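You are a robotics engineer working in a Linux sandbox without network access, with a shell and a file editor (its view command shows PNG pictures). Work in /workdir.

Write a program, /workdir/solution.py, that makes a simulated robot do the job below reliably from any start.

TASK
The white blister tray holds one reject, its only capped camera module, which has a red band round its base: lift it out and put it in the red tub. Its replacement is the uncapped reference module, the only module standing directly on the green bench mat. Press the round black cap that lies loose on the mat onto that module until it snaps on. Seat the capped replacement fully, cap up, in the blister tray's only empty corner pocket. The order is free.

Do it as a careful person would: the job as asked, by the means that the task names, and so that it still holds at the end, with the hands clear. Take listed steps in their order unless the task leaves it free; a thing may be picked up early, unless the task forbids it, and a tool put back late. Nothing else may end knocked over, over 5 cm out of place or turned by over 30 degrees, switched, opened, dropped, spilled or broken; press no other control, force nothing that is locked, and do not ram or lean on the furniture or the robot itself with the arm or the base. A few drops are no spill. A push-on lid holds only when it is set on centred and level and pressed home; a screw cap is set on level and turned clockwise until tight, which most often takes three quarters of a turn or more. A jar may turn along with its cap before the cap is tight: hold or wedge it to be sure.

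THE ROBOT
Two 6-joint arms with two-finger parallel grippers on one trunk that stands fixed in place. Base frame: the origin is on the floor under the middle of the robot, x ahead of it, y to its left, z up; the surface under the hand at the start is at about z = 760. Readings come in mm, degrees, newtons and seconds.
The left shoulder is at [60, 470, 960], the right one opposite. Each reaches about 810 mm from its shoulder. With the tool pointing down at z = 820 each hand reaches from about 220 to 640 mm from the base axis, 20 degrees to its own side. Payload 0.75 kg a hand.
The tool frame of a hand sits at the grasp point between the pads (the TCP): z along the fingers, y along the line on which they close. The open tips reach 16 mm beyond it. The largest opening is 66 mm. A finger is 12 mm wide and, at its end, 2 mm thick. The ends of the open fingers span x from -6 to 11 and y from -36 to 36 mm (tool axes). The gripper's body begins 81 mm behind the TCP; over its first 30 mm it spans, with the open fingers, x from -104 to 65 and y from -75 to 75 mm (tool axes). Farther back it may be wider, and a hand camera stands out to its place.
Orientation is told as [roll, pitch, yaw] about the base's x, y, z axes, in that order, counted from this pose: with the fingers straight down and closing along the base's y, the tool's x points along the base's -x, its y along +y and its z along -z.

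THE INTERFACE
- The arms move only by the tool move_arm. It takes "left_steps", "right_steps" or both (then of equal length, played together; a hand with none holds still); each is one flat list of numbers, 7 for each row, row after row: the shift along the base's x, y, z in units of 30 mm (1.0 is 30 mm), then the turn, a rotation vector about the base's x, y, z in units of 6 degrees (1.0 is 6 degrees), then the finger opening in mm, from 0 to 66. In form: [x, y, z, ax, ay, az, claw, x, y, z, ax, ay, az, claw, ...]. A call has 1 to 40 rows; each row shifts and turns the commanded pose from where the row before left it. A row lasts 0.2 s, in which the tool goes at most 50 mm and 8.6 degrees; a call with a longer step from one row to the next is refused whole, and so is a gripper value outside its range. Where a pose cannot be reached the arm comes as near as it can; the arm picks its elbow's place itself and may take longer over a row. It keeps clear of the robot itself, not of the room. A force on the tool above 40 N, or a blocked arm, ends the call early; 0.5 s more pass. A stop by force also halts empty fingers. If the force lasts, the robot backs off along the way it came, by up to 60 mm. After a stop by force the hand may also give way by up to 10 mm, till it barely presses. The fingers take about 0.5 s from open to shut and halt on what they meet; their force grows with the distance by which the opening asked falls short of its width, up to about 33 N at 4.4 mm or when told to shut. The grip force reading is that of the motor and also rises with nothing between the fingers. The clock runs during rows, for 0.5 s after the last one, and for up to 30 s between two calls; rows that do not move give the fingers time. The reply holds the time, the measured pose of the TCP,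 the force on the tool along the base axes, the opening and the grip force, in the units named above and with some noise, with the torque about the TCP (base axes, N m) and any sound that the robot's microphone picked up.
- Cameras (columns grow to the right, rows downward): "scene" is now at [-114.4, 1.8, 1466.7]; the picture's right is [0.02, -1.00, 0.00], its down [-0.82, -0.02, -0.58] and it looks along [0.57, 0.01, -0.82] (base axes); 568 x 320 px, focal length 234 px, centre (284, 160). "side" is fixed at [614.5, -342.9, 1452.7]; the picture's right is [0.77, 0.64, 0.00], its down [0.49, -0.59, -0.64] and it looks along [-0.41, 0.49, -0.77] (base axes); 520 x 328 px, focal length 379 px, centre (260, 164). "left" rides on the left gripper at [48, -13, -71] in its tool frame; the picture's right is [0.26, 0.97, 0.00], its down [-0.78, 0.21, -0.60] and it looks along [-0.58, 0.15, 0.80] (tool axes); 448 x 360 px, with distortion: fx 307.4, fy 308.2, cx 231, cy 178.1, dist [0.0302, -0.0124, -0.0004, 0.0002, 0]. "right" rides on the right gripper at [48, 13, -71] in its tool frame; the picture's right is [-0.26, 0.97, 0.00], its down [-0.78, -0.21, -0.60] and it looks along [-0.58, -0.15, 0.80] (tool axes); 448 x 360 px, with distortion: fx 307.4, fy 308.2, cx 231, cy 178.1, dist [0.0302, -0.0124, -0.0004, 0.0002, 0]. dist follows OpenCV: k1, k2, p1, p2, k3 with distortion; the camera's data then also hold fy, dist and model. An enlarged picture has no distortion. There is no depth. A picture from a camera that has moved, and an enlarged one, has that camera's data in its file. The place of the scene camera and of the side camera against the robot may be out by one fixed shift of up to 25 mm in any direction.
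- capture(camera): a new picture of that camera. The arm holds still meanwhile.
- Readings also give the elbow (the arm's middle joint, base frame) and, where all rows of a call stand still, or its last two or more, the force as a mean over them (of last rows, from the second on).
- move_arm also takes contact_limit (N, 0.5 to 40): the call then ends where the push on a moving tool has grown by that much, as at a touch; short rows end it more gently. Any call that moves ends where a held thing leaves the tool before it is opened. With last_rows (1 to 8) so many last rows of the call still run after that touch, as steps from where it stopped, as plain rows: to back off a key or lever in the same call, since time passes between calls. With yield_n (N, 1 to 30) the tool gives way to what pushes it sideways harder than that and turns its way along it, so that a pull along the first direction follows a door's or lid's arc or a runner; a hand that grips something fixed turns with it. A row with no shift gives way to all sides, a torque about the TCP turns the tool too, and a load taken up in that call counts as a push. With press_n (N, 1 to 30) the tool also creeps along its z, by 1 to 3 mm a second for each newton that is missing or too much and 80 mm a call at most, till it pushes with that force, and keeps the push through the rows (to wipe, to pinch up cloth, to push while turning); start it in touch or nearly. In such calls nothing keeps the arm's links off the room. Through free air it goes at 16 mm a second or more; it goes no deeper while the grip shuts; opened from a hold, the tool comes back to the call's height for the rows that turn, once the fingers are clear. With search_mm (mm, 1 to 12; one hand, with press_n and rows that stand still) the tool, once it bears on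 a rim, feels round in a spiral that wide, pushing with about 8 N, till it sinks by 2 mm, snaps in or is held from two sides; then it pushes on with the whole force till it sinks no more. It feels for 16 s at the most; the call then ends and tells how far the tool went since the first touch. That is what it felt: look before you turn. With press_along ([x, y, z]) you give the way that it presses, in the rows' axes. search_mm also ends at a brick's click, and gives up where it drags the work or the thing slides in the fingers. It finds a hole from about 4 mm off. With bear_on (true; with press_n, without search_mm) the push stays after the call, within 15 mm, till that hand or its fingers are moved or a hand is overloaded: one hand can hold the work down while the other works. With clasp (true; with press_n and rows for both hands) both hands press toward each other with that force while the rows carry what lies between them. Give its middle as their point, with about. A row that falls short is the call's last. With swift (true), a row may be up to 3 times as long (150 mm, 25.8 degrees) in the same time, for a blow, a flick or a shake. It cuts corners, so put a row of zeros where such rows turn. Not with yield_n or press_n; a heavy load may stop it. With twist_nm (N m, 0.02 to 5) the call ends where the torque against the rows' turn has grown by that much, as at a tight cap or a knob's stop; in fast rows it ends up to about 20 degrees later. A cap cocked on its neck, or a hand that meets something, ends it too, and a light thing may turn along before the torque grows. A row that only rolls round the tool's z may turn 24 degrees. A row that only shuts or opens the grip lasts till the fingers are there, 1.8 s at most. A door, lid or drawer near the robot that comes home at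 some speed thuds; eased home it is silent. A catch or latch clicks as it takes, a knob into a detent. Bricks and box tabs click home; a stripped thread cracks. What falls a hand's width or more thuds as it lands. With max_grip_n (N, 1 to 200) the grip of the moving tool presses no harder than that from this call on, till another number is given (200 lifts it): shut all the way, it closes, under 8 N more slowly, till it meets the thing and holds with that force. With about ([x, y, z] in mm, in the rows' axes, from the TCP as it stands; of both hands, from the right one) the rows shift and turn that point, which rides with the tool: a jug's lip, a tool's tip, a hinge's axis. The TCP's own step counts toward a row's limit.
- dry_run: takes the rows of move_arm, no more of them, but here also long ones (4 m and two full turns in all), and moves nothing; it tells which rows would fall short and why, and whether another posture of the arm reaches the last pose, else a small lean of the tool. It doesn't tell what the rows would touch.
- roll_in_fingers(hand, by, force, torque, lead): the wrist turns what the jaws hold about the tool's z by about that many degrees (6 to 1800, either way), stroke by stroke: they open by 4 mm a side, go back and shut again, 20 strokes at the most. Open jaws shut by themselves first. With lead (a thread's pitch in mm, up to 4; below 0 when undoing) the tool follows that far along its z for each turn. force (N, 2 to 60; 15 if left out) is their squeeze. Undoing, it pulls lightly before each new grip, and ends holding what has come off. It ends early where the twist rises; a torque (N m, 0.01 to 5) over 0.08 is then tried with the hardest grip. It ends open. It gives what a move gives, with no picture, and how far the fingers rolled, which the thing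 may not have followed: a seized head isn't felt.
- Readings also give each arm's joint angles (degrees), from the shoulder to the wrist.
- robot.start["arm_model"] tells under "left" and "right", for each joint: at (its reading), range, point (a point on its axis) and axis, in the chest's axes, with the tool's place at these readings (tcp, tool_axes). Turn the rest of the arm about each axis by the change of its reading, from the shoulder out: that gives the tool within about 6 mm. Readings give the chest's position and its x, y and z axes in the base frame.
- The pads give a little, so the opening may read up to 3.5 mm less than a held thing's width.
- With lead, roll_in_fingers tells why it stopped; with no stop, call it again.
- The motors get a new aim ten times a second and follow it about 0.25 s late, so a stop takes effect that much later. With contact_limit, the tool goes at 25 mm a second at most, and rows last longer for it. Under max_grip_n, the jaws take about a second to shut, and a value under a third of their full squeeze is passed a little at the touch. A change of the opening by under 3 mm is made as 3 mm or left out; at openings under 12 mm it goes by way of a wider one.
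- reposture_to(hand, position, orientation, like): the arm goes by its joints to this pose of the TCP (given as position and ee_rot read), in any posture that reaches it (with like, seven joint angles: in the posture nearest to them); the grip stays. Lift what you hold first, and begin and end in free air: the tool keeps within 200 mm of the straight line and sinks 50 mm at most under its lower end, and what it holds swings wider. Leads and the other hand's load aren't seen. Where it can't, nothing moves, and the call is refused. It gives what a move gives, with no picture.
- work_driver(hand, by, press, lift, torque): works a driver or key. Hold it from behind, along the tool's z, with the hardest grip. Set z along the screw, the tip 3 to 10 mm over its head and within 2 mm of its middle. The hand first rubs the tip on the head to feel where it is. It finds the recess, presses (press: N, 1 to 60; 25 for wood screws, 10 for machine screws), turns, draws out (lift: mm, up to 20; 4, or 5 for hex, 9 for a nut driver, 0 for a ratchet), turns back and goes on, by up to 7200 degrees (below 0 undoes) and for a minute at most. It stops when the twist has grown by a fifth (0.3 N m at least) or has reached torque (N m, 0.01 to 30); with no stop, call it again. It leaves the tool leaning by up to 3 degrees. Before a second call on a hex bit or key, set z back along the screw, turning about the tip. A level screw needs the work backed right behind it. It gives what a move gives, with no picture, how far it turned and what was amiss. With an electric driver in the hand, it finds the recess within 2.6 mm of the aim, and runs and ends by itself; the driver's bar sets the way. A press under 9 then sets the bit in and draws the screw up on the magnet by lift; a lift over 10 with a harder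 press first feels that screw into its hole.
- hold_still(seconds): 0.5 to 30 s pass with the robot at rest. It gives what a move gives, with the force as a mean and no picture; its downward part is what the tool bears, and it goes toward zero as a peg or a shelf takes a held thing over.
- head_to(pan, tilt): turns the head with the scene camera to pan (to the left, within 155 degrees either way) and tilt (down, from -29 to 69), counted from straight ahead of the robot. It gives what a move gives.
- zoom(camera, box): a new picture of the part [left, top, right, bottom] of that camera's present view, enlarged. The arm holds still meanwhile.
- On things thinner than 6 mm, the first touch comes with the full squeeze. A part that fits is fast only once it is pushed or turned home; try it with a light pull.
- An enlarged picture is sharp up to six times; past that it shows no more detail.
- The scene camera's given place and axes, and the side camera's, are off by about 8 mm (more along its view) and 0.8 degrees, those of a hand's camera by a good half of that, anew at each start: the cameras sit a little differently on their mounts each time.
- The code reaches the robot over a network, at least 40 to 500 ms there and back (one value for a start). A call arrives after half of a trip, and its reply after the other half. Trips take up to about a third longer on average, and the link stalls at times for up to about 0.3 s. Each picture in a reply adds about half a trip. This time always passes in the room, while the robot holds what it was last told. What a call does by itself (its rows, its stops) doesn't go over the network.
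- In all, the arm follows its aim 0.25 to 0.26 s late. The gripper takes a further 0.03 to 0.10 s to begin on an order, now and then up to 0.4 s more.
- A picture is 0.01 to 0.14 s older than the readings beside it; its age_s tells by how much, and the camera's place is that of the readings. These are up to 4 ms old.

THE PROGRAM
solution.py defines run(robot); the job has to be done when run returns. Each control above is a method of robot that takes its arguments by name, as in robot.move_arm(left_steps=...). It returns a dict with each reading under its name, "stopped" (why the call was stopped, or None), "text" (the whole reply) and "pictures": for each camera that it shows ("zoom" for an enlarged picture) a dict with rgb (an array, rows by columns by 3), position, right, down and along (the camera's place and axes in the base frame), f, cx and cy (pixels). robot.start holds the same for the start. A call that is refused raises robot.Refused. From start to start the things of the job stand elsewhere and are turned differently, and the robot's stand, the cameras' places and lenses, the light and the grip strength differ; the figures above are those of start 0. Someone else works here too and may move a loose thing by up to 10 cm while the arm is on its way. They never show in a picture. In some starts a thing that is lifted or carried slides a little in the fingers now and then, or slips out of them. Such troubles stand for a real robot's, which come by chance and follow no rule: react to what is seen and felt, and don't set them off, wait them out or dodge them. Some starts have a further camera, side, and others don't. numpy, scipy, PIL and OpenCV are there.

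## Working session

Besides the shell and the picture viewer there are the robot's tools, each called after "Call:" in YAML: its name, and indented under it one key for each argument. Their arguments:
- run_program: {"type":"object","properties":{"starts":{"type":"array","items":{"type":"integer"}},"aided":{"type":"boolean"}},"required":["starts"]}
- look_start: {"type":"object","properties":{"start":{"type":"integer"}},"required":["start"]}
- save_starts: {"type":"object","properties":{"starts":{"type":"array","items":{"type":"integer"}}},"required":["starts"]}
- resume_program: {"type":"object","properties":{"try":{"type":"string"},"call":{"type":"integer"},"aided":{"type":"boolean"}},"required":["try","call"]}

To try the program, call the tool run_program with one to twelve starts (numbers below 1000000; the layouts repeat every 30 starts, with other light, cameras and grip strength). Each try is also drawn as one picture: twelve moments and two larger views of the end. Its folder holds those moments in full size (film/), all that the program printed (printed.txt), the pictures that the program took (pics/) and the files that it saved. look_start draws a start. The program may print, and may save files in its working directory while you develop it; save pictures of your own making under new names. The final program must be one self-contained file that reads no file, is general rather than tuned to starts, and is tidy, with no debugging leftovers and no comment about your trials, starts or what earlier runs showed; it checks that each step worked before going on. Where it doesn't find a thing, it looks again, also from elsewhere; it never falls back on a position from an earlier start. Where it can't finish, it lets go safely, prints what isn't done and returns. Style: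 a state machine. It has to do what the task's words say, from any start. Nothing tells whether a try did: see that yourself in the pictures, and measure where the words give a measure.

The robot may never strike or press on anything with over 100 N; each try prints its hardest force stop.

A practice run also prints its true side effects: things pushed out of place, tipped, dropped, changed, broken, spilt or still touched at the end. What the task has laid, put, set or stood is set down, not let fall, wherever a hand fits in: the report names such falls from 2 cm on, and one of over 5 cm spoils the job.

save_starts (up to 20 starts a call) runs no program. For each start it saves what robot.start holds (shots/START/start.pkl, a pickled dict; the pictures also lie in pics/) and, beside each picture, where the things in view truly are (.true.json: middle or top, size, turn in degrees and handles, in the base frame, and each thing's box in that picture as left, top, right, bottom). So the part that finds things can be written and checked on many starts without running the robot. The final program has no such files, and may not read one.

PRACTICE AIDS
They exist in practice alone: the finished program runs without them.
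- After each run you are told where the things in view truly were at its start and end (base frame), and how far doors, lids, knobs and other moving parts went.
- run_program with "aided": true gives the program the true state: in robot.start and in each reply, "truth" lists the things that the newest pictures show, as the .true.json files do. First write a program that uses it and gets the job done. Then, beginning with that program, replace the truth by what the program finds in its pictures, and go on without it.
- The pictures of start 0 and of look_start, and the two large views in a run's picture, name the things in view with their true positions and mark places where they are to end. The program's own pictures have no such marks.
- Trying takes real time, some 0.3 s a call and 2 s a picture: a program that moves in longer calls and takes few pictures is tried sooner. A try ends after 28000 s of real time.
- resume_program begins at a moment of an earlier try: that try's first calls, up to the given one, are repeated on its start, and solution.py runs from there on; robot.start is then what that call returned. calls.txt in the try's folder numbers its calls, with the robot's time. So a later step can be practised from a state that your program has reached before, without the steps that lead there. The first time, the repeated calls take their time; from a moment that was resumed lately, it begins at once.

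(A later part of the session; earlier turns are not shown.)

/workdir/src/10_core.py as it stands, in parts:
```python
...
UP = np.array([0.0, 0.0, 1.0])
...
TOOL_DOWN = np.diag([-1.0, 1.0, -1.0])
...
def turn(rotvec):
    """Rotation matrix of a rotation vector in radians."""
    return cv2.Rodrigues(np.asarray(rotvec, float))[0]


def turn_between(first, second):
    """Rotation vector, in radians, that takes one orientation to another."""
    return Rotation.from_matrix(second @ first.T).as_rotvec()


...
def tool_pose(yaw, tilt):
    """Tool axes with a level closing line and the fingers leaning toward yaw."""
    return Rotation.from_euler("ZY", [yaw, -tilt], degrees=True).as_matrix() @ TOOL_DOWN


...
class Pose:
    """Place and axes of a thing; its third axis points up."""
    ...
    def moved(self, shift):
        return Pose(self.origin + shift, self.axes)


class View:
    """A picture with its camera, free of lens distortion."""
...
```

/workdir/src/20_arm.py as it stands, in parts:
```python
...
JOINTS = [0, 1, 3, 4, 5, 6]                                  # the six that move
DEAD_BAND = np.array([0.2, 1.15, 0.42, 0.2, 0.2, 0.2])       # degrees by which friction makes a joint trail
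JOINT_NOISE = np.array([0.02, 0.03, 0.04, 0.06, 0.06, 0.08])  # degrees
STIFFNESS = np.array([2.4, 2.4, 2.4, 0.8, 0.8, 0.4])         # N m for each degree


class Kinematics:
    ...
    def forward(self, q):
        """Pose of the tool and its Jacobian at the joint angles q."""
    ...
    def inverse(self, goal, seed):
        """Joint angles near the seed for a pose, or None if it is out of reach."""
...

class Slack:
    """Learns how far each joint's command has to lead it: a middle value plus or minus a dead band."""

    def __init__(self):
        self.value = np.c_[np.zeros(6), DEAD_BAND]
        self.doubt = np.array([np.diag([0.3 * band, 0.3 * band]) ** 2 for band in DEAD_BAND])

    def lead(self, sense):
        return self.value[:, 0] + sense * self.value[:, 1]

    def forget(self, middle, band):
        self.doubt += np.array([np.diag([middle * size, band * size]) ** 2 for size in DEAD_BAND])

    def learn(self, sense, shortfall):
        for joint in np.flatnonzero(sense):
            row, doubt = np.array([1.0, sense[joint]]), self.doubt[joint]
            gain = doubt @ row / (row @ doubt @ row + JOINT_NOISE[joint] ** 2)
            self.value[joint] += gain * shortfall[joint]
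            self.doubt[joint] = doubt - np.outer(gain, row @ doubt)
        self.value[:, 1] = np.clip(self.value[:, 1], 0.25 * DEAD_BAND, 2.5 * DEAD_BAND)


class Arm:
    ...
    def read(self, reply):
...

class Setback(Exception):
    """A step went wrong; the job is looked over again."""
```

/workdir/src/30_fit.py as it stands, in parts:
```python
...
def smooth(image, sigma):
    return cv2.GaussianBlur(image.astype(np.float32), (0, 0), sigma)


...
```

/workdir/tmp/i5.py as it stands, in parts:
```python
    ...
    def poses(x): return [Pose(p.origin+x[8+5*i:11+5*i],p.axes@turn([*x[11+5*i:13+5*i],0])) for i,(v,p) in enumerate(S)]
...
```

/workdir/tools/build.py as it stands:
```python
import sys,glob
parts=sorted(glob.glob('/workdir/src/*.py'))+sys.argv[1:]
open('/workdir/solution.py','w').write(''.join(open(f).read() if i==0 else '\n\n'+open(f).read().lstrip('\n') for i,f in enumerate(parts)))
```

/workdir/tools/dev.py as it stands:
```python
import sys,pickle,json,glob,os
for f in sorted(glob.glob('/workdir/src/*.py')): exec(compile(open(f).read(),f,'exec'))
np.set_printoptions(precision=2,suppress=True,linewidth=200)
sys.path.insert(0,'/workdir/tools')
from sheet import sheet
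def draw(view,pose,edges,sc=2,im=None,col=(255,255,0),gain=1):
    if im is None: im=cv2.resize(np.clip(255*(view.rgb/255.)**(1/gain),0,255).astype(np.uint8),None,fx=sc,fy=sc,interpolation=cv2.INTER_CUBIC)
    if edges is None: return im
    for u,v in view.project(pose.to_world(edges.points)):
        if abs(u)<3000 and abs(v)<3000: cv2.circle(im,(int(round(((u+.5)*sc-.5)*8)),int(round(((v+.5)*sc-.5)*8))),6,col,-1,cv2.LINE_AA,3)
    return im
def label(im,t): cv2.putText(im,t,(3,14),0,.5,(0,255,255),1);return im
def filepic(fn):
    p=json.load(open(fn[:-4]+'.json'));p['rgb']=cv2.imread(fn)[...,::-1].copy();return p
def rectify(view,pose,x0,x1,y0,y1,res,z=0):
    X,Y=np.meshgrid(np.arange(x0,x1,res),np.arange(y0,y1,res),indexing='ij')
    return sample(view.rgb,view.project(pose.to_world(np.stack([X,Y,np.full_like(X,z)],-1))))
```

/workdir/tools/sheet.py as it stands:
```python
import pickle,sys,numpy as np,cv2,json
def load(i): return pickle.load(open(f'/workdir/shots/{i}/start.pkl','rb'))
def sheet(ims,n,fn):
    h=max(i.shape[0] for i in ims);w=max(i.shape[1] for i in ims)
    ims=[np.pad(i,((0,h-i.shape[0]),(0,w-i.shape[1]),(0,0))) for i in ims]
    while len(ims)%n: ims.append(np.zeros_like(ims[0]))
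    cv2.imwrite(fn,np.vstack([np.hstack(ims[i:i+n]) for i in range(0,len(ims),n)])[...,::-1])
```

View /workdir/tmp/a.png

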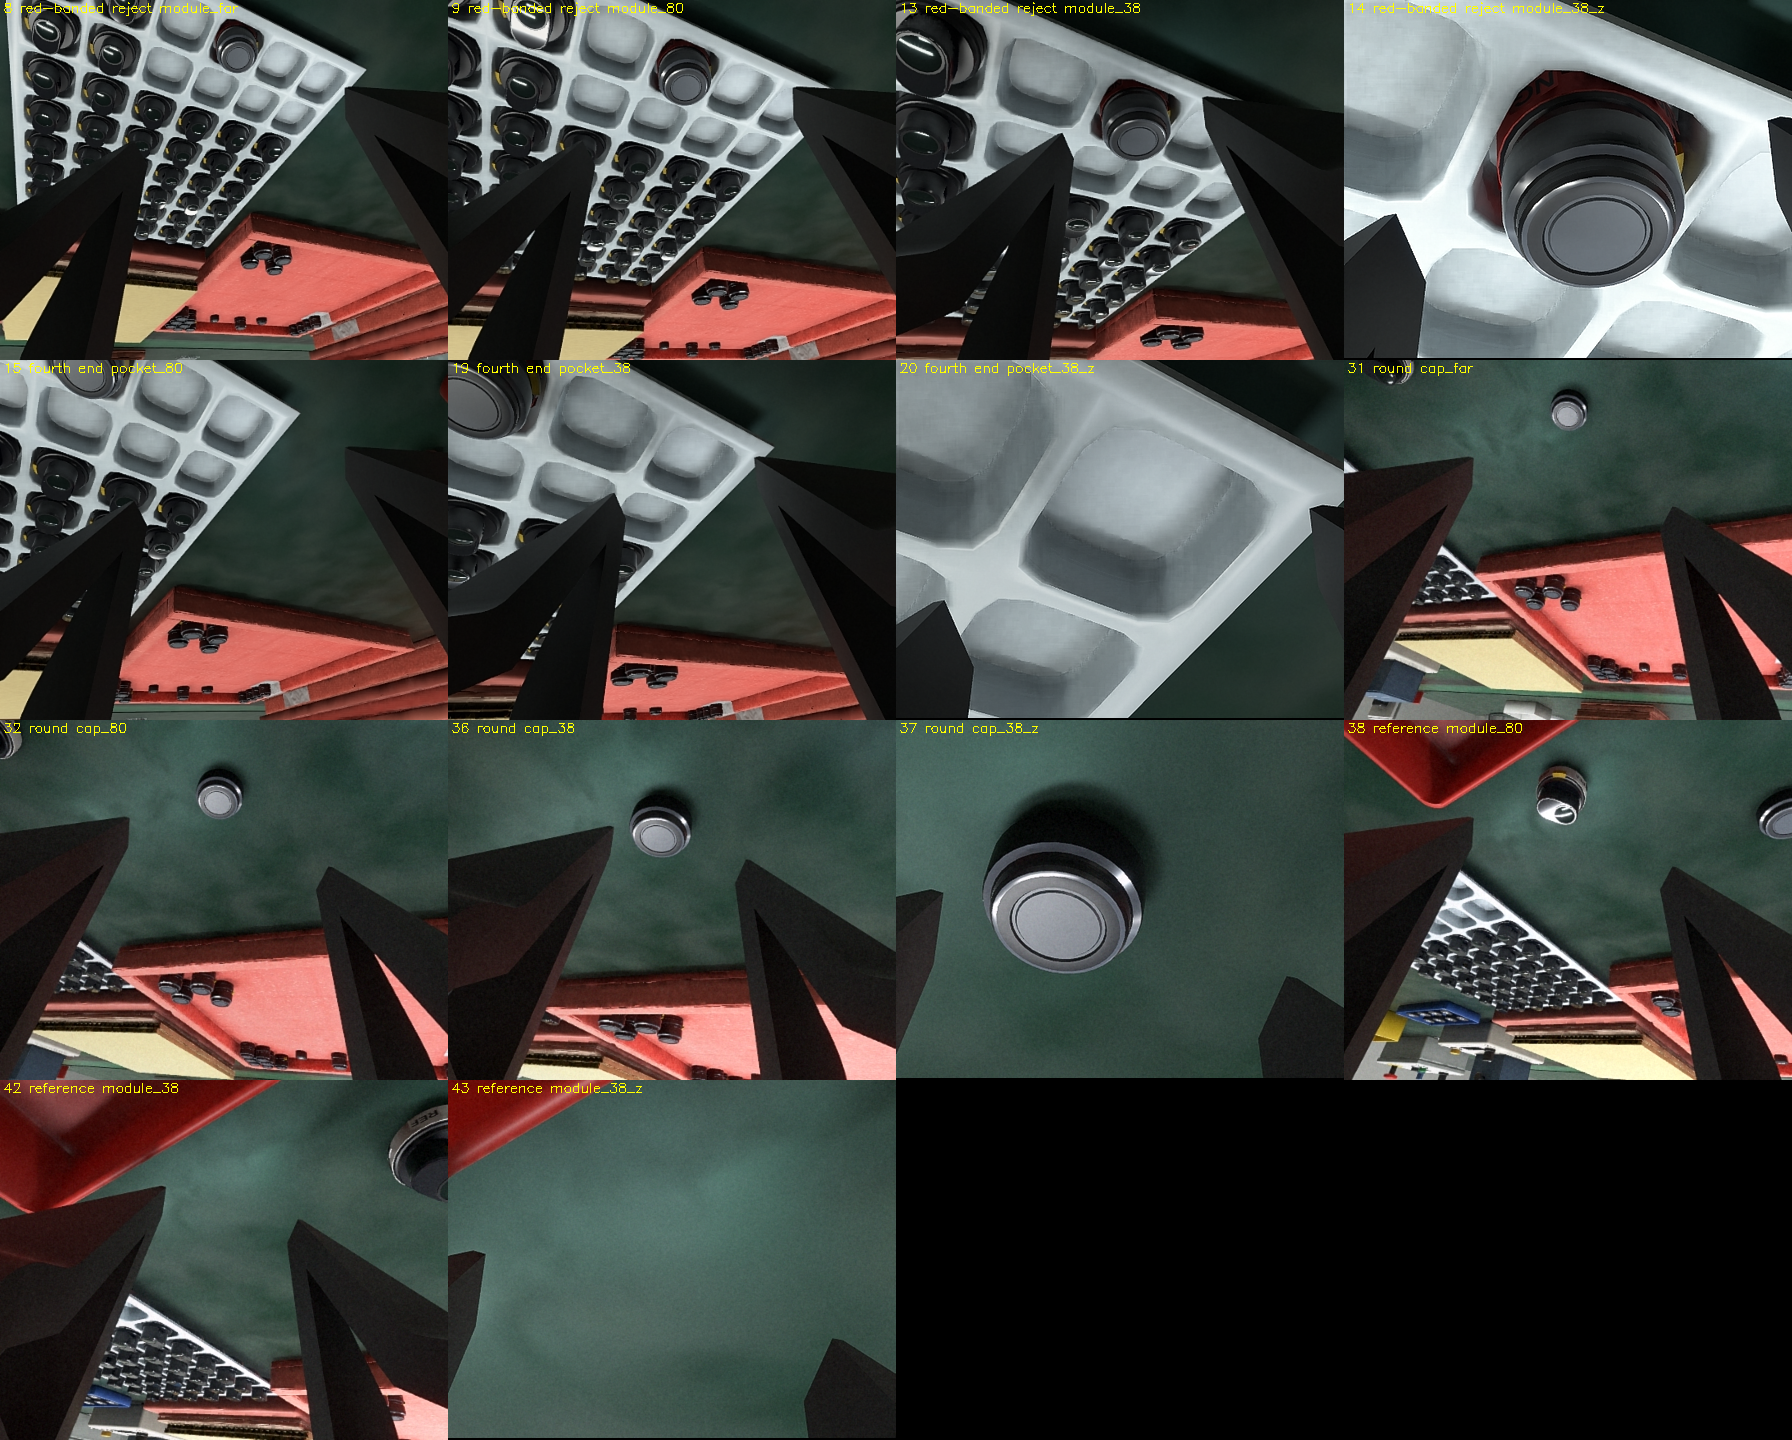

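View /workdir/tmp/b.png

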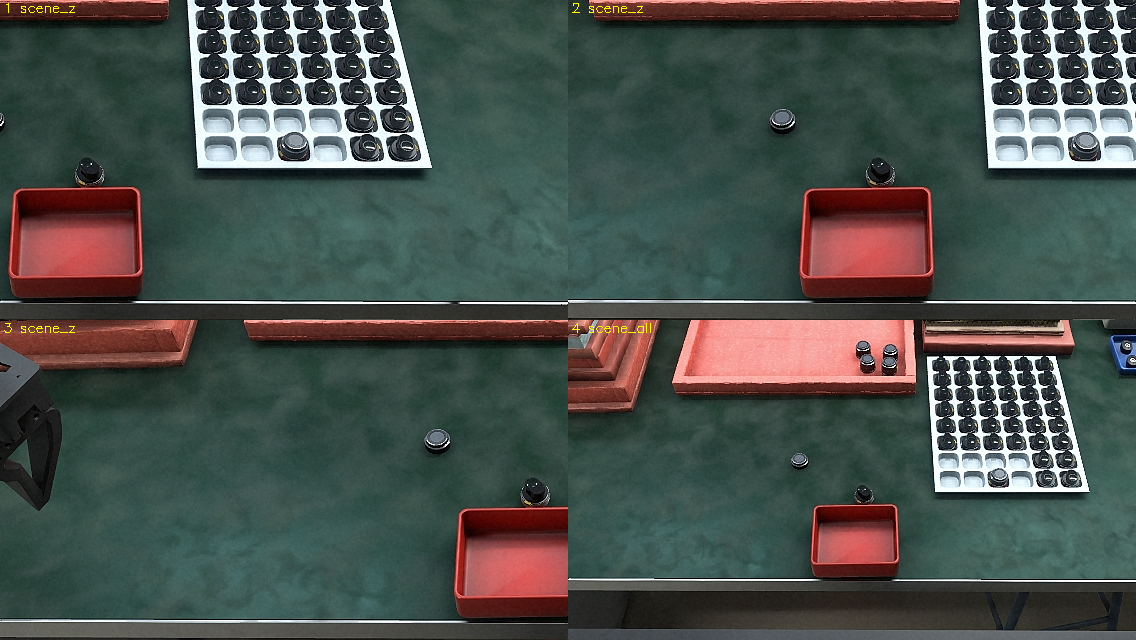

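```bash
cd /workdir; cat > tmp/lay.py <<'E'
import json,glob,numpy as np,math
L=np.array([60,470]);R=np.array([60,-470])
for i in range(20):
    T={}
    for f in glob.glob(f'shots/{i}/pics/*.true.json'):
        for t in json.load(open(f))['things']:
            n=t['name'];c=t.get('centre',t.get('top'))
            if n=='round cap' and c[2]>770: continue
            T[n]=(np.array(c[:2]),t['yaw'])
    s=f'{i:2d} '
    for n,k in (('round cap','cap'),('reference module','mod'),('fourth end pocket','poc'),('red-banded reject module','rej'),('reject tub','tub')):
        if n in T:
            p=T[n][0];s+=f'{k} {p[0]:4.0f},{p[1]:4.0f} L{np.linalg.norm(p-L):3.0f} R{np.linalg.norm(p-R):3.0f} | '
        else: s+=f'{k} none                | '
    if 'reject tub' in T and 'reference module' in T:
        c,y=T['reject tub'];a=math.radians(y);d=T['reference module'][0]-c;u=np.array([d@[math.cos(a),math.sin(a)],d@[-math.sin(a),math.cos(a)]])
        s+=f'yaw {y:4.0f} wall {np.linalg.norm(np.maximum(np.abs(u)-[45,55],0)):.0f}'
    print(s)
E
python3 tmp/lay.py; cat runs/009_start0/printed.txt | cut -c1-170 | sed -n 1,60p
```

```text
 0 cap  470, 130 L533 R727 | mod  406,  35 L556 R612 | poc  432, -86 L669 R535 | rej  432,-153 L726 R489 | tub  326,  44 L502 R579 | yaw -179 wall 35
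 1 cap  420, 180 L462 R743 | mod  443,  91 L539 R679 | poc  382, -36 L600 R540 | rej  382,-103 L657 R488 | tub  298, 120 L423 R636 | yaw   64 wall 88
 2 cap none                | mod  496,   7 L636 R646 | poc  482,-136 L738 R538 | rej  482,-203 L794 R499 | tub  369,  -6 L568 R557 | yaw   95 wall 73
 3 cap  470, 130 L533 R727 | mod  515,  64 L610 R702 | poc  432, -86 L669 R535 | rej  432,-153 L726 R489 | tub  366,  79 L497 R629 | yaw   25 wall 86
 4 cap none                | mod  488,  40 L607 R666 | poc  382, -36 L600 R540 | rej  382,-103 L657 R488 | tub  354,  84 L485 R627 | yaw  145 wall 90
 5 cap  470, 130 L533 R727 | mod  463,  -7 L624 R614 | poc  432, -86 L669 R535 | rej  432,-153 L726 R489 | tub  335,  30 L519 R571 | yaw  -59 wall 64
 6 cap  470, 130 L533 R727 | mod  481, 178 L512 R773 | poc  432, -86 L669 R535 | rej  432,-153 L726 R489 | tub  362, 100 L478 R645 | yaw  -96 wall 71
 7 cap  470, 130 L533 R727 | mod  463, -21 L635 R603 | poc  432, -86 L669 R535 | rej  432,-153 L726 R489 | tub  345,  36 L519 R581 | yaw  151 wall 86
 8 cap  470, 230 L475 R811 | mod  520, 179 L544 R795 | poc  432,  14 L588 R610 | rej  432, -53 L642 R559 | tub  372, 141 L453 R686 | yaw   43 wall 91
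 9 cap none                | mod  319,-100 L626 R452 | poc  382,-136 L686 R464 | rej  382,-203 L746 R418 | tub  316,  27 L512 R559 | yaw -125 wall 61
10 cap none                | mod  469, 133 L530 R729 | poc  382, -36 L600 R540 | rej  382,-103 L657 R488 | tub  335,  94 L466 R627 | yaw -175 wall 92
11 cap  420, 180 L462 R743 | mod  297, 163 L388 R676 | poc  382, -36 L600 R540 | rej  382,-103 L657 R488 | tub  368,  49 L522 R604 | yaw   84 wall 67
12 cap  420,  80 L531 R657 | mod  498,  50 L607 R680 | poc  382,-136 L686 R464 | rej  382,-203 L746 R418 | tub  307,  25 L509 R553 | yaw  -52 wall 123
13 cap none                | mod  474, 231 L478 R814 | poc  382,  64 L518 R624 | rej  382,  -3 L572 R567 | tub  307, 215 L355 R728 | yaw -131 wall 98
14 cap  470,  80 L566 R686 | mod  399, 130 L480 R689 | poc  432,-136 L711 R500 | rej  432,-203 L769 R458 | tub  340,  25 L526 R569 | yaw   97 wall 55
15 cap  420,  80 L531 R657 | mod  466, -35 L648 R595 | poc  382,-136 L686 R464 | rej  382,-203 L746 R418 | tub  322,  69 L479 R599 | yaw  -77 wall 108
16 cap  470, 130 L533 R727 | mod  493,  40 L610 R669 | poc  432, -86 L669 R535 | rej  432,-153 L726 R489 | tub  328, -34 L571 R512 | yaw  -15 wall 112
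17 cap  420,  80 L531 R657 | mod  432, -56 L644 R557 | poc  382,-136 L686 R464 | rej  382,-203 L746 R418 | tub  289,  -5 L527 R518 | yaw -111 wall 97
18 cap  520, 130 L572 R756 | mod  500, 189 L522 R792 | poc  482, -86 L698 R571 | rej  482,-153 L752 R528 | tub  381,  -7 L575 R563 | yaw  -80 wall 160
19 cap  420, 180 L462 R743 | mod  483, 211 L496 R802 | poc  382, -36 L600 R540 | rej  382,-103 L657 R488 | tub  427,  72 L541 R655 | yaw   34 wall 84
roll  dq [-0.00  0.01 -0.06 -0.01  0.03  0.00] dp [ 0.22 -0.11  0.23] dr [-0.01 -0.02 -0.00] [-6.00  3.00 -0.00]
roll  dq [-0.00  0.01 -0.02 -0.01 -0.01  0.00] dp [ 0.11  0.00  0.02] dr [ 0.00 -0.01  0.00] [-5.00  3.00  0.00]
roll  dq [-0.00  0.02 -0.06 -0.00  0.03 -0.00] dp [ 0.20 -0.11  0.11] dr [ 0.00 -0.01 -0.01] [-4.00  2.00  0.00]
roll  dq [-0.02  0.06 -0.05 -0.00 -0.01 -0.01] dp [ 0.31  0.01 -0.19] dr [ 0.00 -0.01  0.01] [-3.00  2.00  0.00]
roll  dq [ 0.00  0.00 -0.00 -0.01  0.01  0.00] dp [-0.00  0.00 -0.00] dr [ 0.01  0.00 -0.00] [-3.00  2.00  0.00]
roll  dq [ 0.01 -0.02  0.09  0.06 -0.05 -0.58] dp [-0.37  0.02 -0.27] dr [ 0.13 -0.08 -0.52] [-0.00 -1.00  1.00]
roll  dq [-0.01 -0.00  0.01  0.01  0.01 -0.01] dp [-0.01  0.12 -0.02] dr [ 0.00  0.02  0.01] [-2.00  1.00  0.00]
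roll  dq [-0.00  0.00 -0.00  0.00  0.01 -0.00] dp [-0.01  0.00 -0.01] dr [ 0.00  0.01 -0.00] [-2.00  1.00  0.00]
roll  dq [-0.00  0.00 -0.00 -0.00  0.01  0.01] dp [-0.00  0.01 -0.01] dr [ 0.00  0.01  0.01] [-1.00  1.00  0.00]
roll  dq [-0.00  0.01  0.00  0.01 -0.01 -0.01] dp [-0.01  0.00 -0.11] dr [-0.00  0.01  0.00] [-1.00  1.00  0.00]
roll  dq [-0.01  0.02 -0.03  0.01  0.02 -0.01] dp [ 0.10  0.01 -0.01] dr [ 0.00  0.01  0.01] [-1.00  1.00  0.00]
roll  dq [ 0.01  0.02 -0.09 -0.00  0.07 -0.35] dp [ 0.20 -0.21  0.23] dr [ 0.10 -0.07 -0.34] [ 2.00 -1.00  1.00]
roll  dq [ 0.01  0.01  0.04 -0.00 -0.01  0.01] dp [-0.22  0.01 -0.24] dr [ 0.01  0.03 -0.00] [ 1.00 -1.00  1.00]
roll  dq [ 0.01  0.01  0.01  0.01  0.01 -0.01] dp [-0.12 -0.00 -0.13] dr [ 0.01  0.02 -0.01] [ 1.00 -1.00  0.00]
roll  dq [-0.01 -0.00  0.03  0.01 -0.00 -0.02] dp [-0.12  0.10 -0.13] dr [ 0.01  0.02 -0.01] [ 1.00 -1.00  1.00]
roll  dq [ 0.01 -0.01  0.01 -0.00  0.01  0.00] dp [-0.11  0.00 -0.02] dr [ 0.01  0.01 -0.00] [ 1.00 -0.00  0.00]
roll  dq [-0.01  0.01  0.04  0.03 -0.02 -0.01] dp [-0.11  0.12 -0.23] dr [-0.01  0.03  0.02] [ 0.00 -0.00  0.00]
roll  dq [ 0.01 -0.00 -0.01 -0.04  0.11 -0.39] dp [-0.28  0.10 -0.08] dr [ 0.18 -0.01 -0.40] [-3.00  1.00 -1.00]
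x     dq [-0.01  0.00 -0.03  0.00  0.03 -0.01] dp [ 0.10  0.00  0.10] dr [ 0.00  0.00  0.00] [-3.00  1.00 -1.00]
x     dq [-0.01  0.01 -0.04  0.01  0.07 -0.09] dp [ 0.05  0.05  0.06] dr [ 0.04  0.02 -0.07] [-6.00  3.00 -1.00]
x     dq [-0.01 -0.01 -0.03  0.01  0.03 -0.01] dp [ 0.11 -0.01  0.21] dr [-0.01 -0.01  0.00] [-6.00  3.00 -1.00]
x     dq [ 0.01  0.00 -0.07 -0.00  0.04  0.01] dp [ 0.22 -0.22  0.33] dr [-0.02 -0.02 -0.00] [-5.00  3.00 -1.00]
x     dq [-0.02  0.02 -0.06  0.01  0.02 -0.04] dp [ 0.31 -0.02  0.13] dr [-0.01 -0.02 -0.01] [-5.00  3.00 -0.00]
x     dq [-0.00  0.01 -0.05  0.00  0.00 -0.00] dp [ 0.22 -0.11  0.13] dr [-0.02 -0.02  0.00] [-8.00  5.00 -0.00]
x     dq [-0.04  0.00 -0.08  0.02  0.05 -0.03] dp [ 0.43  0.11  0.33] dr [-0.02 -0.02  0.02] [-7.00  3.00 -0.00]
x     dq [ 0.00  0.01 -0.06 -0.00  0.06  0.01] dp [ 0.09 -0.09  0.18] dr [ 0.00  0.02  0.01] [-7.00  3.00 -0.00]
x     dq [-0.02  0.02 -0.06  0.02  0.02 -0.02] dp [ 0.32 -0.00  0.12] dr [-0.01 -0.01  0.01] [-6.00  3.00  0.00]
x     dq [ 0.01  0.01  0.01 -0.02 -0.05  0.02] dp [ 0.03 -0.11 -0.06] dr [-0.01 -0.03 -0.01] [-7.00  3.00  1.00]
x     dq [-0.02  0.01 -0.06  0.01  0.04 -0.11] dp [ 0.28  0.02  0.22] dr [ 0.02 -0.03 -0.08] [-11.00   6.00   0.00]
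x     dq [ 0.01  0.04 -0.10  0.01  0.02  0.03] dp [ 0.32 -0.30  0.13] dr [-0.03 -0.01  0.02] [-9.00  5.00  0.00]
x     dq [-0.02  0.02 -0.07  0.01  0.14 -0.03] dp [ 0.03  0.12  0.10] dr [ 0.04  0.07 -0.01] [-12.00   6.00   0.00]
x     dq [-0.03  0.03 -0.16 -0.01  0.07 -0.02] dp [ 0.75 -0.12  0.58] dr [-0.02 -0.06  0.00] [-11.00   6.00   0.00]
xx    dq [-0.00  0.00  0.01  0.00 -0.03  0.01] dp [ 0.02  0.01 -0.08] dr [-0.01 -0.01  0.01] [ 3.00 -2.00  3.00]
xx    dq [-0.01  0.03 -0.02  0.01  0.01 -0.01] dp [ 0.09  0.01 -0.12] dr [ 0.00  0.01  0.01] [-7.00  4.00  1.00]
xx    dq [-0.00  0.01  0.03  0.00 -0.01 -0.00] dp [-0.12  0.12 -0.23] dr [ 0.01  0.02  0.01] [ 4.00 -3.00  2.00]
xx    dq [-0.01  0.01  0.01  0.01 -0.00 -0.01] dp [-0.01  0.11 -0.12] dr [ 0.00  0.01  0.01] [-6.00  3.00  1.00]
xx    dq [-0.03  0.03  0.04  0.03 -0.05 -0.05] dp [-0.02  0.20 -0.42] dr [ 0.00  0.02 -0.00] [ 5.00 -4.00  2.00]
xx    dq [-0.00  0.02 -0.00  0.01  0.00  0.00] dp [-0.01  0.01 -0.12] dr [ 0.00  0.02  0.00] [-6.00  3.00 -0.00]
xx    dq [ 0.00  0.00 -0.00 -0.01  0.00  0.01] dp [ 0.00  0.01 -0.00] dr [ 0.00  0.00  0.01] [-1.00  1.00  2.00]
xx    dq [-0.02  0.01 -0.00  0.02 -0.00 -0.14] dp [ 0.06  0.11 -0.10] dr [ 0.03 -0.01 -0.10] [-4.00  1.00  0.00]
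pitch dq [-0.02  0.01 -0.01  0.01  0.01 -0.00] dp [ 0.10  0.12 -0.01] dr [-0.00  0.01  0.02] [-3.00  1.00  0.00]
pitch dq [-0.02  0.01 -0.01  0.00  0.01 -0.00] dp [ 0.10  0.12 -0.01] dr [ 0.00  0.01  0.02] [-3.00  1.00  0.00]
pitch dq [-0.02  0.02 -0.04  0.01  0.01 -0.01] dp [ 0.21  0.01  0.01] dr [-0.01 -0.00  0.02] [-5.00  2.00  1.00]
pitch dq [-0.00  0.01  0.00  0.01 -0.01 -0.00] dp [-0.00  0.00 -0.10] dr [-0.00  0.01  0.01] [-1.00  1.00  2.00]
pitch dq [-0.00  0.01 -0.00  0.00 -0.00 -0.00] dp [-0.01  0.00 -0.11] dr [ 0.01  0.01  0.00] [-0.00  0.00  2.00]
pitch dq [-0.02  0.02 -0.07  0.09  0.52 -0.04] dp [-1.18  0.56 -0.39] dr [ 0.17  0.44  0.00] [-9.00  5.00  0.00]
pitch dq [-0.00  0.02 -0.08  0.01  0.03  0.00] dp [ 0.33 -0.22  0.24] dr [-0.02 -0.03  0.01] [-8.00  5.00 -0.00]
pitch dq [ 0.02  0.01 -0.04 -0.03  0.00  0.06] dp [ 0.13 -0.18  0.13] dr [-0.01 -0.03  0.02] [-7.00  4.00  1.00]
pitch dq [-0.00  0.00  0.00  0.01  0.00 -0.00] dp [-0.00  0.00 -0.00] dr [-0.01  0.00  0.00] [-3.00  1.00  1.00]
pitch dq [-0.00  0.02 -0.00  0.00  0.00  0.00] dp [-0.01  0.01 -0.12] dr [ 0.00  0.01  0.01] [-2.00  1.00  1.00]
pitch dq [-0.00  0.02 -0.00  0.00  0.00  0.00] dp [-0.01  0.01 -0.12] dr [ 0.00  0.01  0.00] [-2.00  1.00  1.00]
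pitch dq [ 0.01  0.01 -0.07 -0.11  0.41  0.02] dp [-0.77  0.54 -0.21] dr [ 0.25  0.26 -0.07] [-3.00  2.00  1.00]
pitch dq [ 0.00  0.01  0.00 -0.00 -0.01 -0.01] dp [-0.01 -0.00 -0.11] dr [ 0.01  0.00 -0.01] [-0.00  1.00  1.00]
pitch dq [ 0.02  0.02  0.01 -0.02 -0.02  0.02] dp [-0.11 -0.10 -0.21] dr [ 0.01  0.00 -0.01] [-1.00  1.00  1.00]
pitch dq [ 0.00  0.01  0.00 -0.00 -0.01 -0.01] dp [-0.01 -0.01 -0.11] dr [ 0.01  0.00 -0.01] [-1.00  1.00  1.00]
pitch dq [-0.03  0.02  0.00  0.14  0.42 -0.08] dp [-1.28  0.64 -0.65] dr [ 0.14  0.43  0.01] [-8.00  5.00 -0.00]
pitch dq [-0.01  0.03 -0.07  0.01  0.02  0.00] dp [ 0.32 -0.10  0.13] dr [-0.02 -0.02  0.01] [-7.00  3.00 -0.00]
pitch dq [-0.02  0.01 -0.04  0.01  0.02 -0.01] dp [ 0.21 -0.00  0.12] dr [-0.01 -0.01  0.01] [-6.00  3.00  0.00]
```

```bash
cd /workdir; cat > tmp/j1.py <<'E'
exec(open('tools/dev.py').read())
from sheet import load
ims=[]
for i in (0,1,2,3,4,5,6,7,8,9,10,11):
    s=load(i);v=View(s['pictures']['left'])
    rgb=smooth(v.rgb,1.2);g=(rgb[...,1]-rgb[...,0])/(rgb.sum(2)+20)
    h=np.percentile(g[g>.04],[25,50,75]);print(i,h*100,np.median(rgb[g>.04],0), np.median(rgb[(rgb.min(2)>150)],0))
    ims+=[v.rgb,cv2.applyColorMap(np.clip(128+g*600,0,255).astype(np.uint8),cv2.COLORMAP_TURBO)[...,::-1]]
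sheet([cv2.resize(i,None,fx=.7,fy=.7,interpolation=cv2.INTER_AREA) for i in ims],6,'tmp/a.png')
E
python3 tmp/j1.py
```

```text
0 [ 9.12 10.24 11.43] [43.77 62.11 55.14] [210.56 206.64 210.04]
1 [ 8.4   9.53 10.62] [42.21 57.76 50.44] [234.29 209.08 153.62]
2 [ 7.92  8.98 10.03] [63.92 84.97 74.32] [254.27 190.45 179.99]
3 [ 9.03 10.09 11.34] [51.24 72.18 66.28] [254.34 159.79 155.32]
4 [ 9.4  10.65 11.76] [41.74 59.68 54.77] [221.26 208.31 161.8 ]
5 [ 8.82  9.92 11.06] [56.62 78.48 69.01] [254.52 181.19 170.33]
6 [ 9.02 10.14 11.22] [50.73 70.62 60.33] [234.37 216.45 157.3 ]
7 [6.69 7.78 9.  ] [58.24 74.58 62.61] [237.81 182.11 169.75]
8 [ 8.46  9.64 11.1 ] [55.18 76.11 65.43] [240.88 172.54 163.35]
9 [ 9.32 10.48 11.59] [42.95 60.41 53.97] [229.11 219.8  195.05]
10 [ 7.79  8.96 10.09] [52.94 70.16 57.54] [247.82 231.02 167.59]
11 [ 9.11 10.2  11.25] [49.9  70.39 63.48] [253.91 161.01 153.98]
```

View /workdir/tmp/a.png

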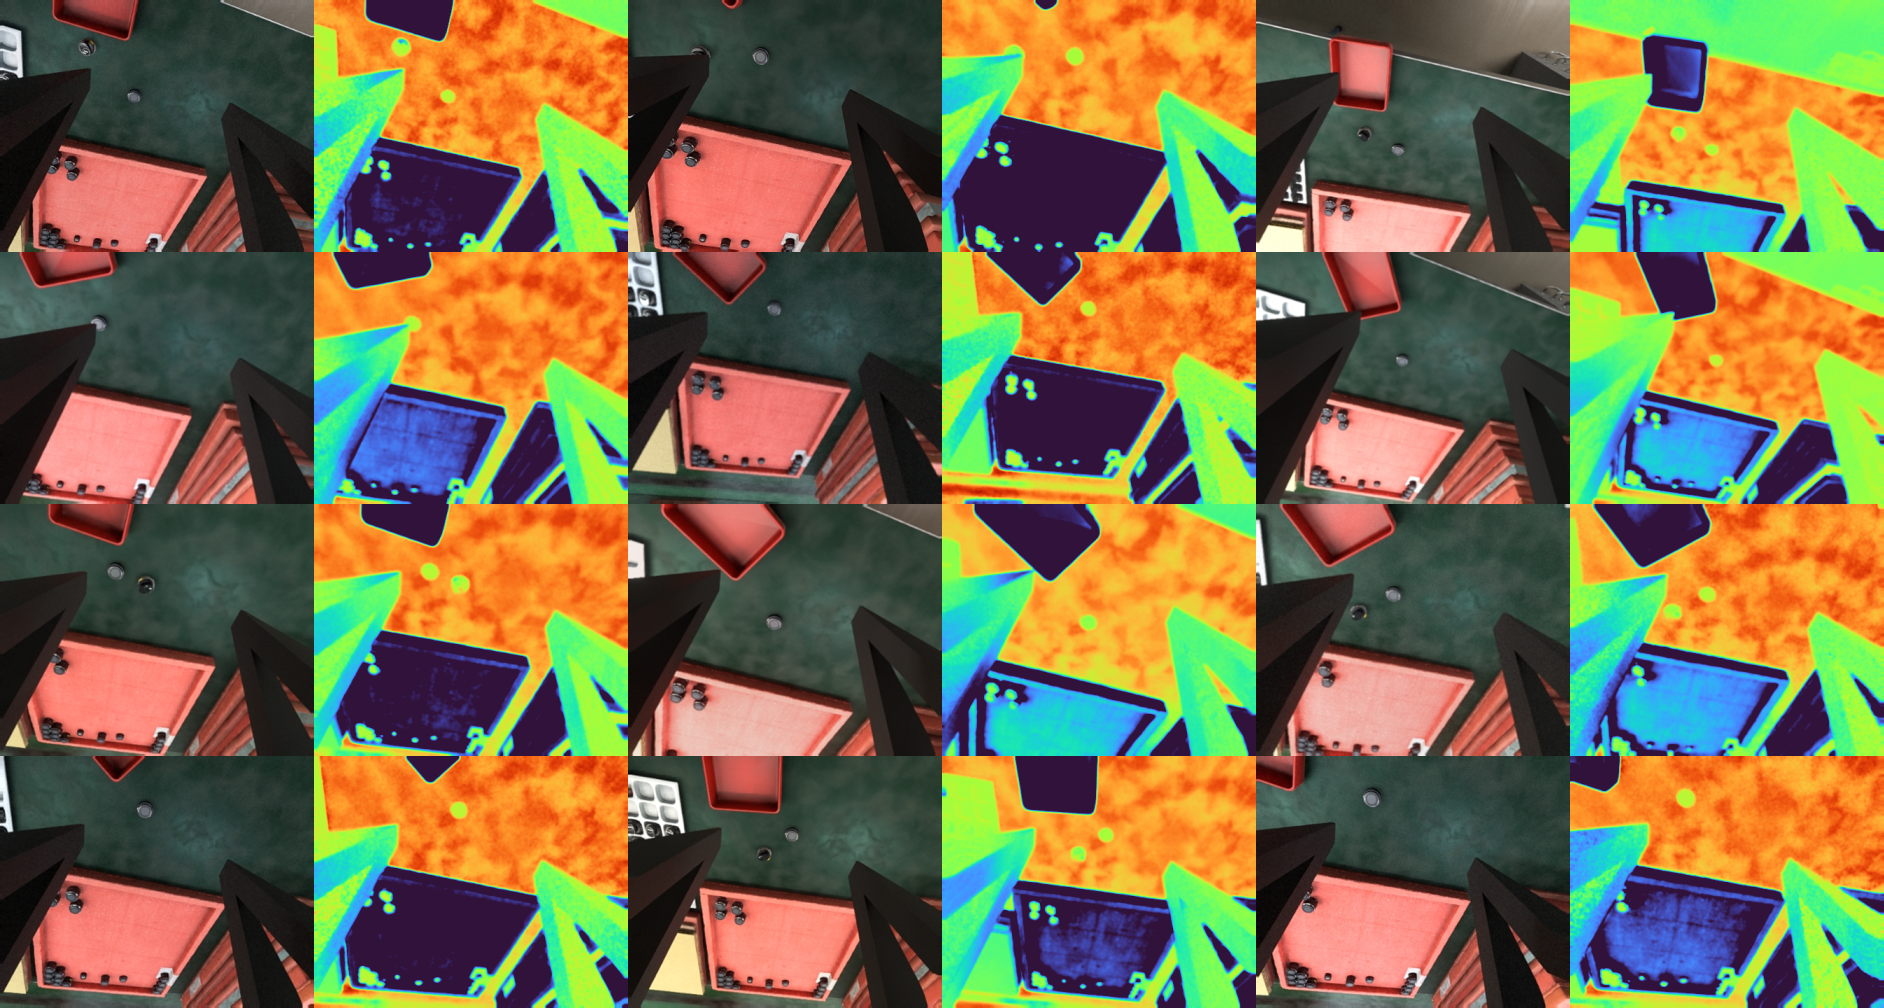

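```bash
cd /workdir; cp src/20_arm.py tmp/arm_old.py; python3 - <<'E'
s=open('src/20_arm.py').read()
head=s[:s.index('class Slack')]
head=head.replace('''DEAD_BAND = np.array([0.2, 1.15, 0.42, 0.2, 0.2, 0.2])       # degrees by which friction makes a joint trail
JOINT_NOISE = np.array([0.02, 0.03, 0.04, 0.06, 0.06, 0.08])  # degrees
STIFFNESS = np.array([2.4, 2.4, 2.4, 0.8, 0.8, 0.4])         # N m for each degree
''','''DEAD_BAND = np.array([0.17, 1.05, 0.36, 0.06, 0.06, 0.06])  # degrees by which friction makes a joint trail
STIFFNESS = np.array([2.4, 2.4, 2.4, 0.8, 0.8, 0.4])        # N m for each degree
''')
open('src/20_arm.py','w').write(head+'''class Setback(Exception):
    """A step went wrong; the job is looked over again."""


class Arm:
    """One arm, moved so that its joints' friction is made up for."""

    def __init__(self, robot, side):
        self.robot, self.side = robot, side
        self.kin = Kinematics(robot.start["arm_model"][side], np.array(robot.start["chest position"]))
        self.opening = 66.0
        self.read(robot.start)
        self.command = self.q.copy()

    def read(self, reply):
        self.reply = reply
        turned = Rotation.from_euler("xyz", reply[self.side + "_ee_rot"], degrees=True).as_matrix()
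        self.tool = Pose(reply[self.side + "_position"], turned @ TOOL_DOWN)
        self.width = reply[self.side + "_width"]
        self.force = np.array(reply.get(self.side + "_mean force", reply[self.side + "_force"]), float)
        angles = np.array(reply[self.side + "_joint angles"])[JOINTS]
        solved = self.kin.inverse(self.tool, angles)
        self.q = angles if solved is None else solved

    def solve(self, pose, seed):
        q = self.kin.inverse(pose, seed)
        if q is None:
            raise Setback(f"the {self.side} arm cannot reach {np.round(pose.origin)}")
        return q

    def play(self, commands, **options):
        """Sends joint commands as rows of move_arm."""
        pose, rows = self.kin.forward(self.command)[0], []
        for q in commands:
            following = self.kin.forward(q)[0]
            shift, spin = following.origin - pose.origin, np.degrees(turn_between(pose.axes, following.axes))
            parts = int(max(np.linalg.norm(shift) / 48, np.linalg.norm(spin) / 8.2)) + 1
            rows += [[*(shift / parts / 30), *(spin / parts / 6), self.opening]] * parts
            pose = following
        self.command = commands[-1]
        for first in range(0, len(rows), 40):
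            steps = [float(x) for row in rows[first:first + 40] for x in row]
            self.read(self.robot.move_arm(**{self.side + "_steps": steps}, **options))
            if self.reply["stopped"]:
                self.command = self.q.copy()
                raise Setback(f"the {self.side} arm was stopped: {self.reply['stopped']}")

    def travel(self, poses, pace):
        """Leads the joints along straight lines through the poses, at so many mm a row."""
        pose, q, commands = self.tool, self.q, []
        anchor, lead = q, np.clip(self.command - q, -DEAD_BAND, DEAD_BAND)
        for goal in poses:
            shift, spin = goal.origin - pose.origin, turn_between(pose.axes, goal.axes)
            count = int(max(np.linalg.norm(shift) / pace, np.degrees(np.linalg.norm(spin)) / 4.5)) + 1
            shares = np.arange(1, count + 1) / count
            if count > 2:
                shares = np.r_[0.4 / count, shares[:-1], 1 - 0.3 / count, 1.0]
            for share in shares:
                q = self.solve(Pose(pose.origin + shift * share, turn(spin * share) @ pose.axes), q)
                moving = np.abs(q - anchor) > 0.08
                lead, anchor = np.where(moving, np.sign(q - anchor) * DEAD_BAND, lead), np.where(moving, q, anchor)
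                commands.append(q + lead)
            pose = goal
        self.play(commands + commands[-1:])
        self.command = self.q + lead

    def go(self, *poses, within=4.0, pace=22.0):
        """Moves through the poses, and corrects until the last is reached within so many mm."""
        goal = poses[-1]
        self.travel(poses, pace)
        for _ in range(4):
            miss = np.linalg.norm(goal.origin - self.tool.origin)
            skew = math.degrees(np.linalg.norm(turn_between(self.tool.axes, goal.axes)))
            if miss < within and skew < 0.3 + within / 3:
                break
            if miss > 40:
                raise Setback(f"the {self.side} arm fell short of {np.round(goal.origin)}")
            self.travel([goal], pace)

    def advance(self, point, pace=5.0):
        """Goes on to a point without turning. It is exact while every joint keeps its way."""
        pose, lead = self.kin.forward(self.command)[0], self.command - self.q
        shift = point - self.tool.origin
        count = max(1, int(np.linalg.norm(shift) / pace))
        commands = [self.solve(pose.moved(shift * (k + 1) / count), self.command) for k in range(count)]
        self.play(commands + commands[-1:])

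    def set_opening(self, opening, **options):
        self.opening = float(opening)
        self.play([self.command] * 3, **options)
''')
E
cat > tmp/expE.py <<'E'
def az(arm,P): return math.degrees(math.atan2(P[1]-arm.kin.shoulder[1],P[0]-arm.kin.shoulder[0]))
def run(robot):
    np.set_printoptions(precision=2,suppress=True,linewidth=200,sign=' ',floatmode='fixed')
    L=Arm(robot,'left');rng=np.random.default_rng(1)
    for P,t in (([470,130,840.],20),([490,20,840.],28),([400,180,840.],12)):
      for ra,ta in ((.4,.25),(.6,.4),(.25,.15),(-.5,.3)):
        P=np.array(P)+rng.normal(0,3,3);a=az(L,P);R=tool_pose(a,t)
        rad=np.array([math.cos(math.radians(a)),math.sin(math.radians(a)),0]);tan=np.cross(UP,rad);F=np.array([rad,tan,UP])
        way=ra*rad+ta*tan-UP
        L.go(Pose(P-way*60,R));L.go(Pose(P-way*36,R),within=5,pace=10)
        out=[F@(L.tool.origin-(P-way*36))]
        for h,sd in ((24,1.0),(14,.5),(7,.3),(2,.2)):
            P=P+rng.normal(0,sd,3)
            robot.hold_still(seconds=1.0)
            L.advance(P-way*h);out.append(F@(L.tool.origin-(P-way*h)))
        print(t,ra,ta,*out,np.degrees(turn_between(R,L.tool.axes)))
        p=L.tool.origin.copy();robot.hold_still(seconds=1.0);L.advance(p-UP*4);print('      down',F@(L.tool.origin-p))
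E
python3 tools/build.py tmp/expE.py
```

```text
(no output)
```

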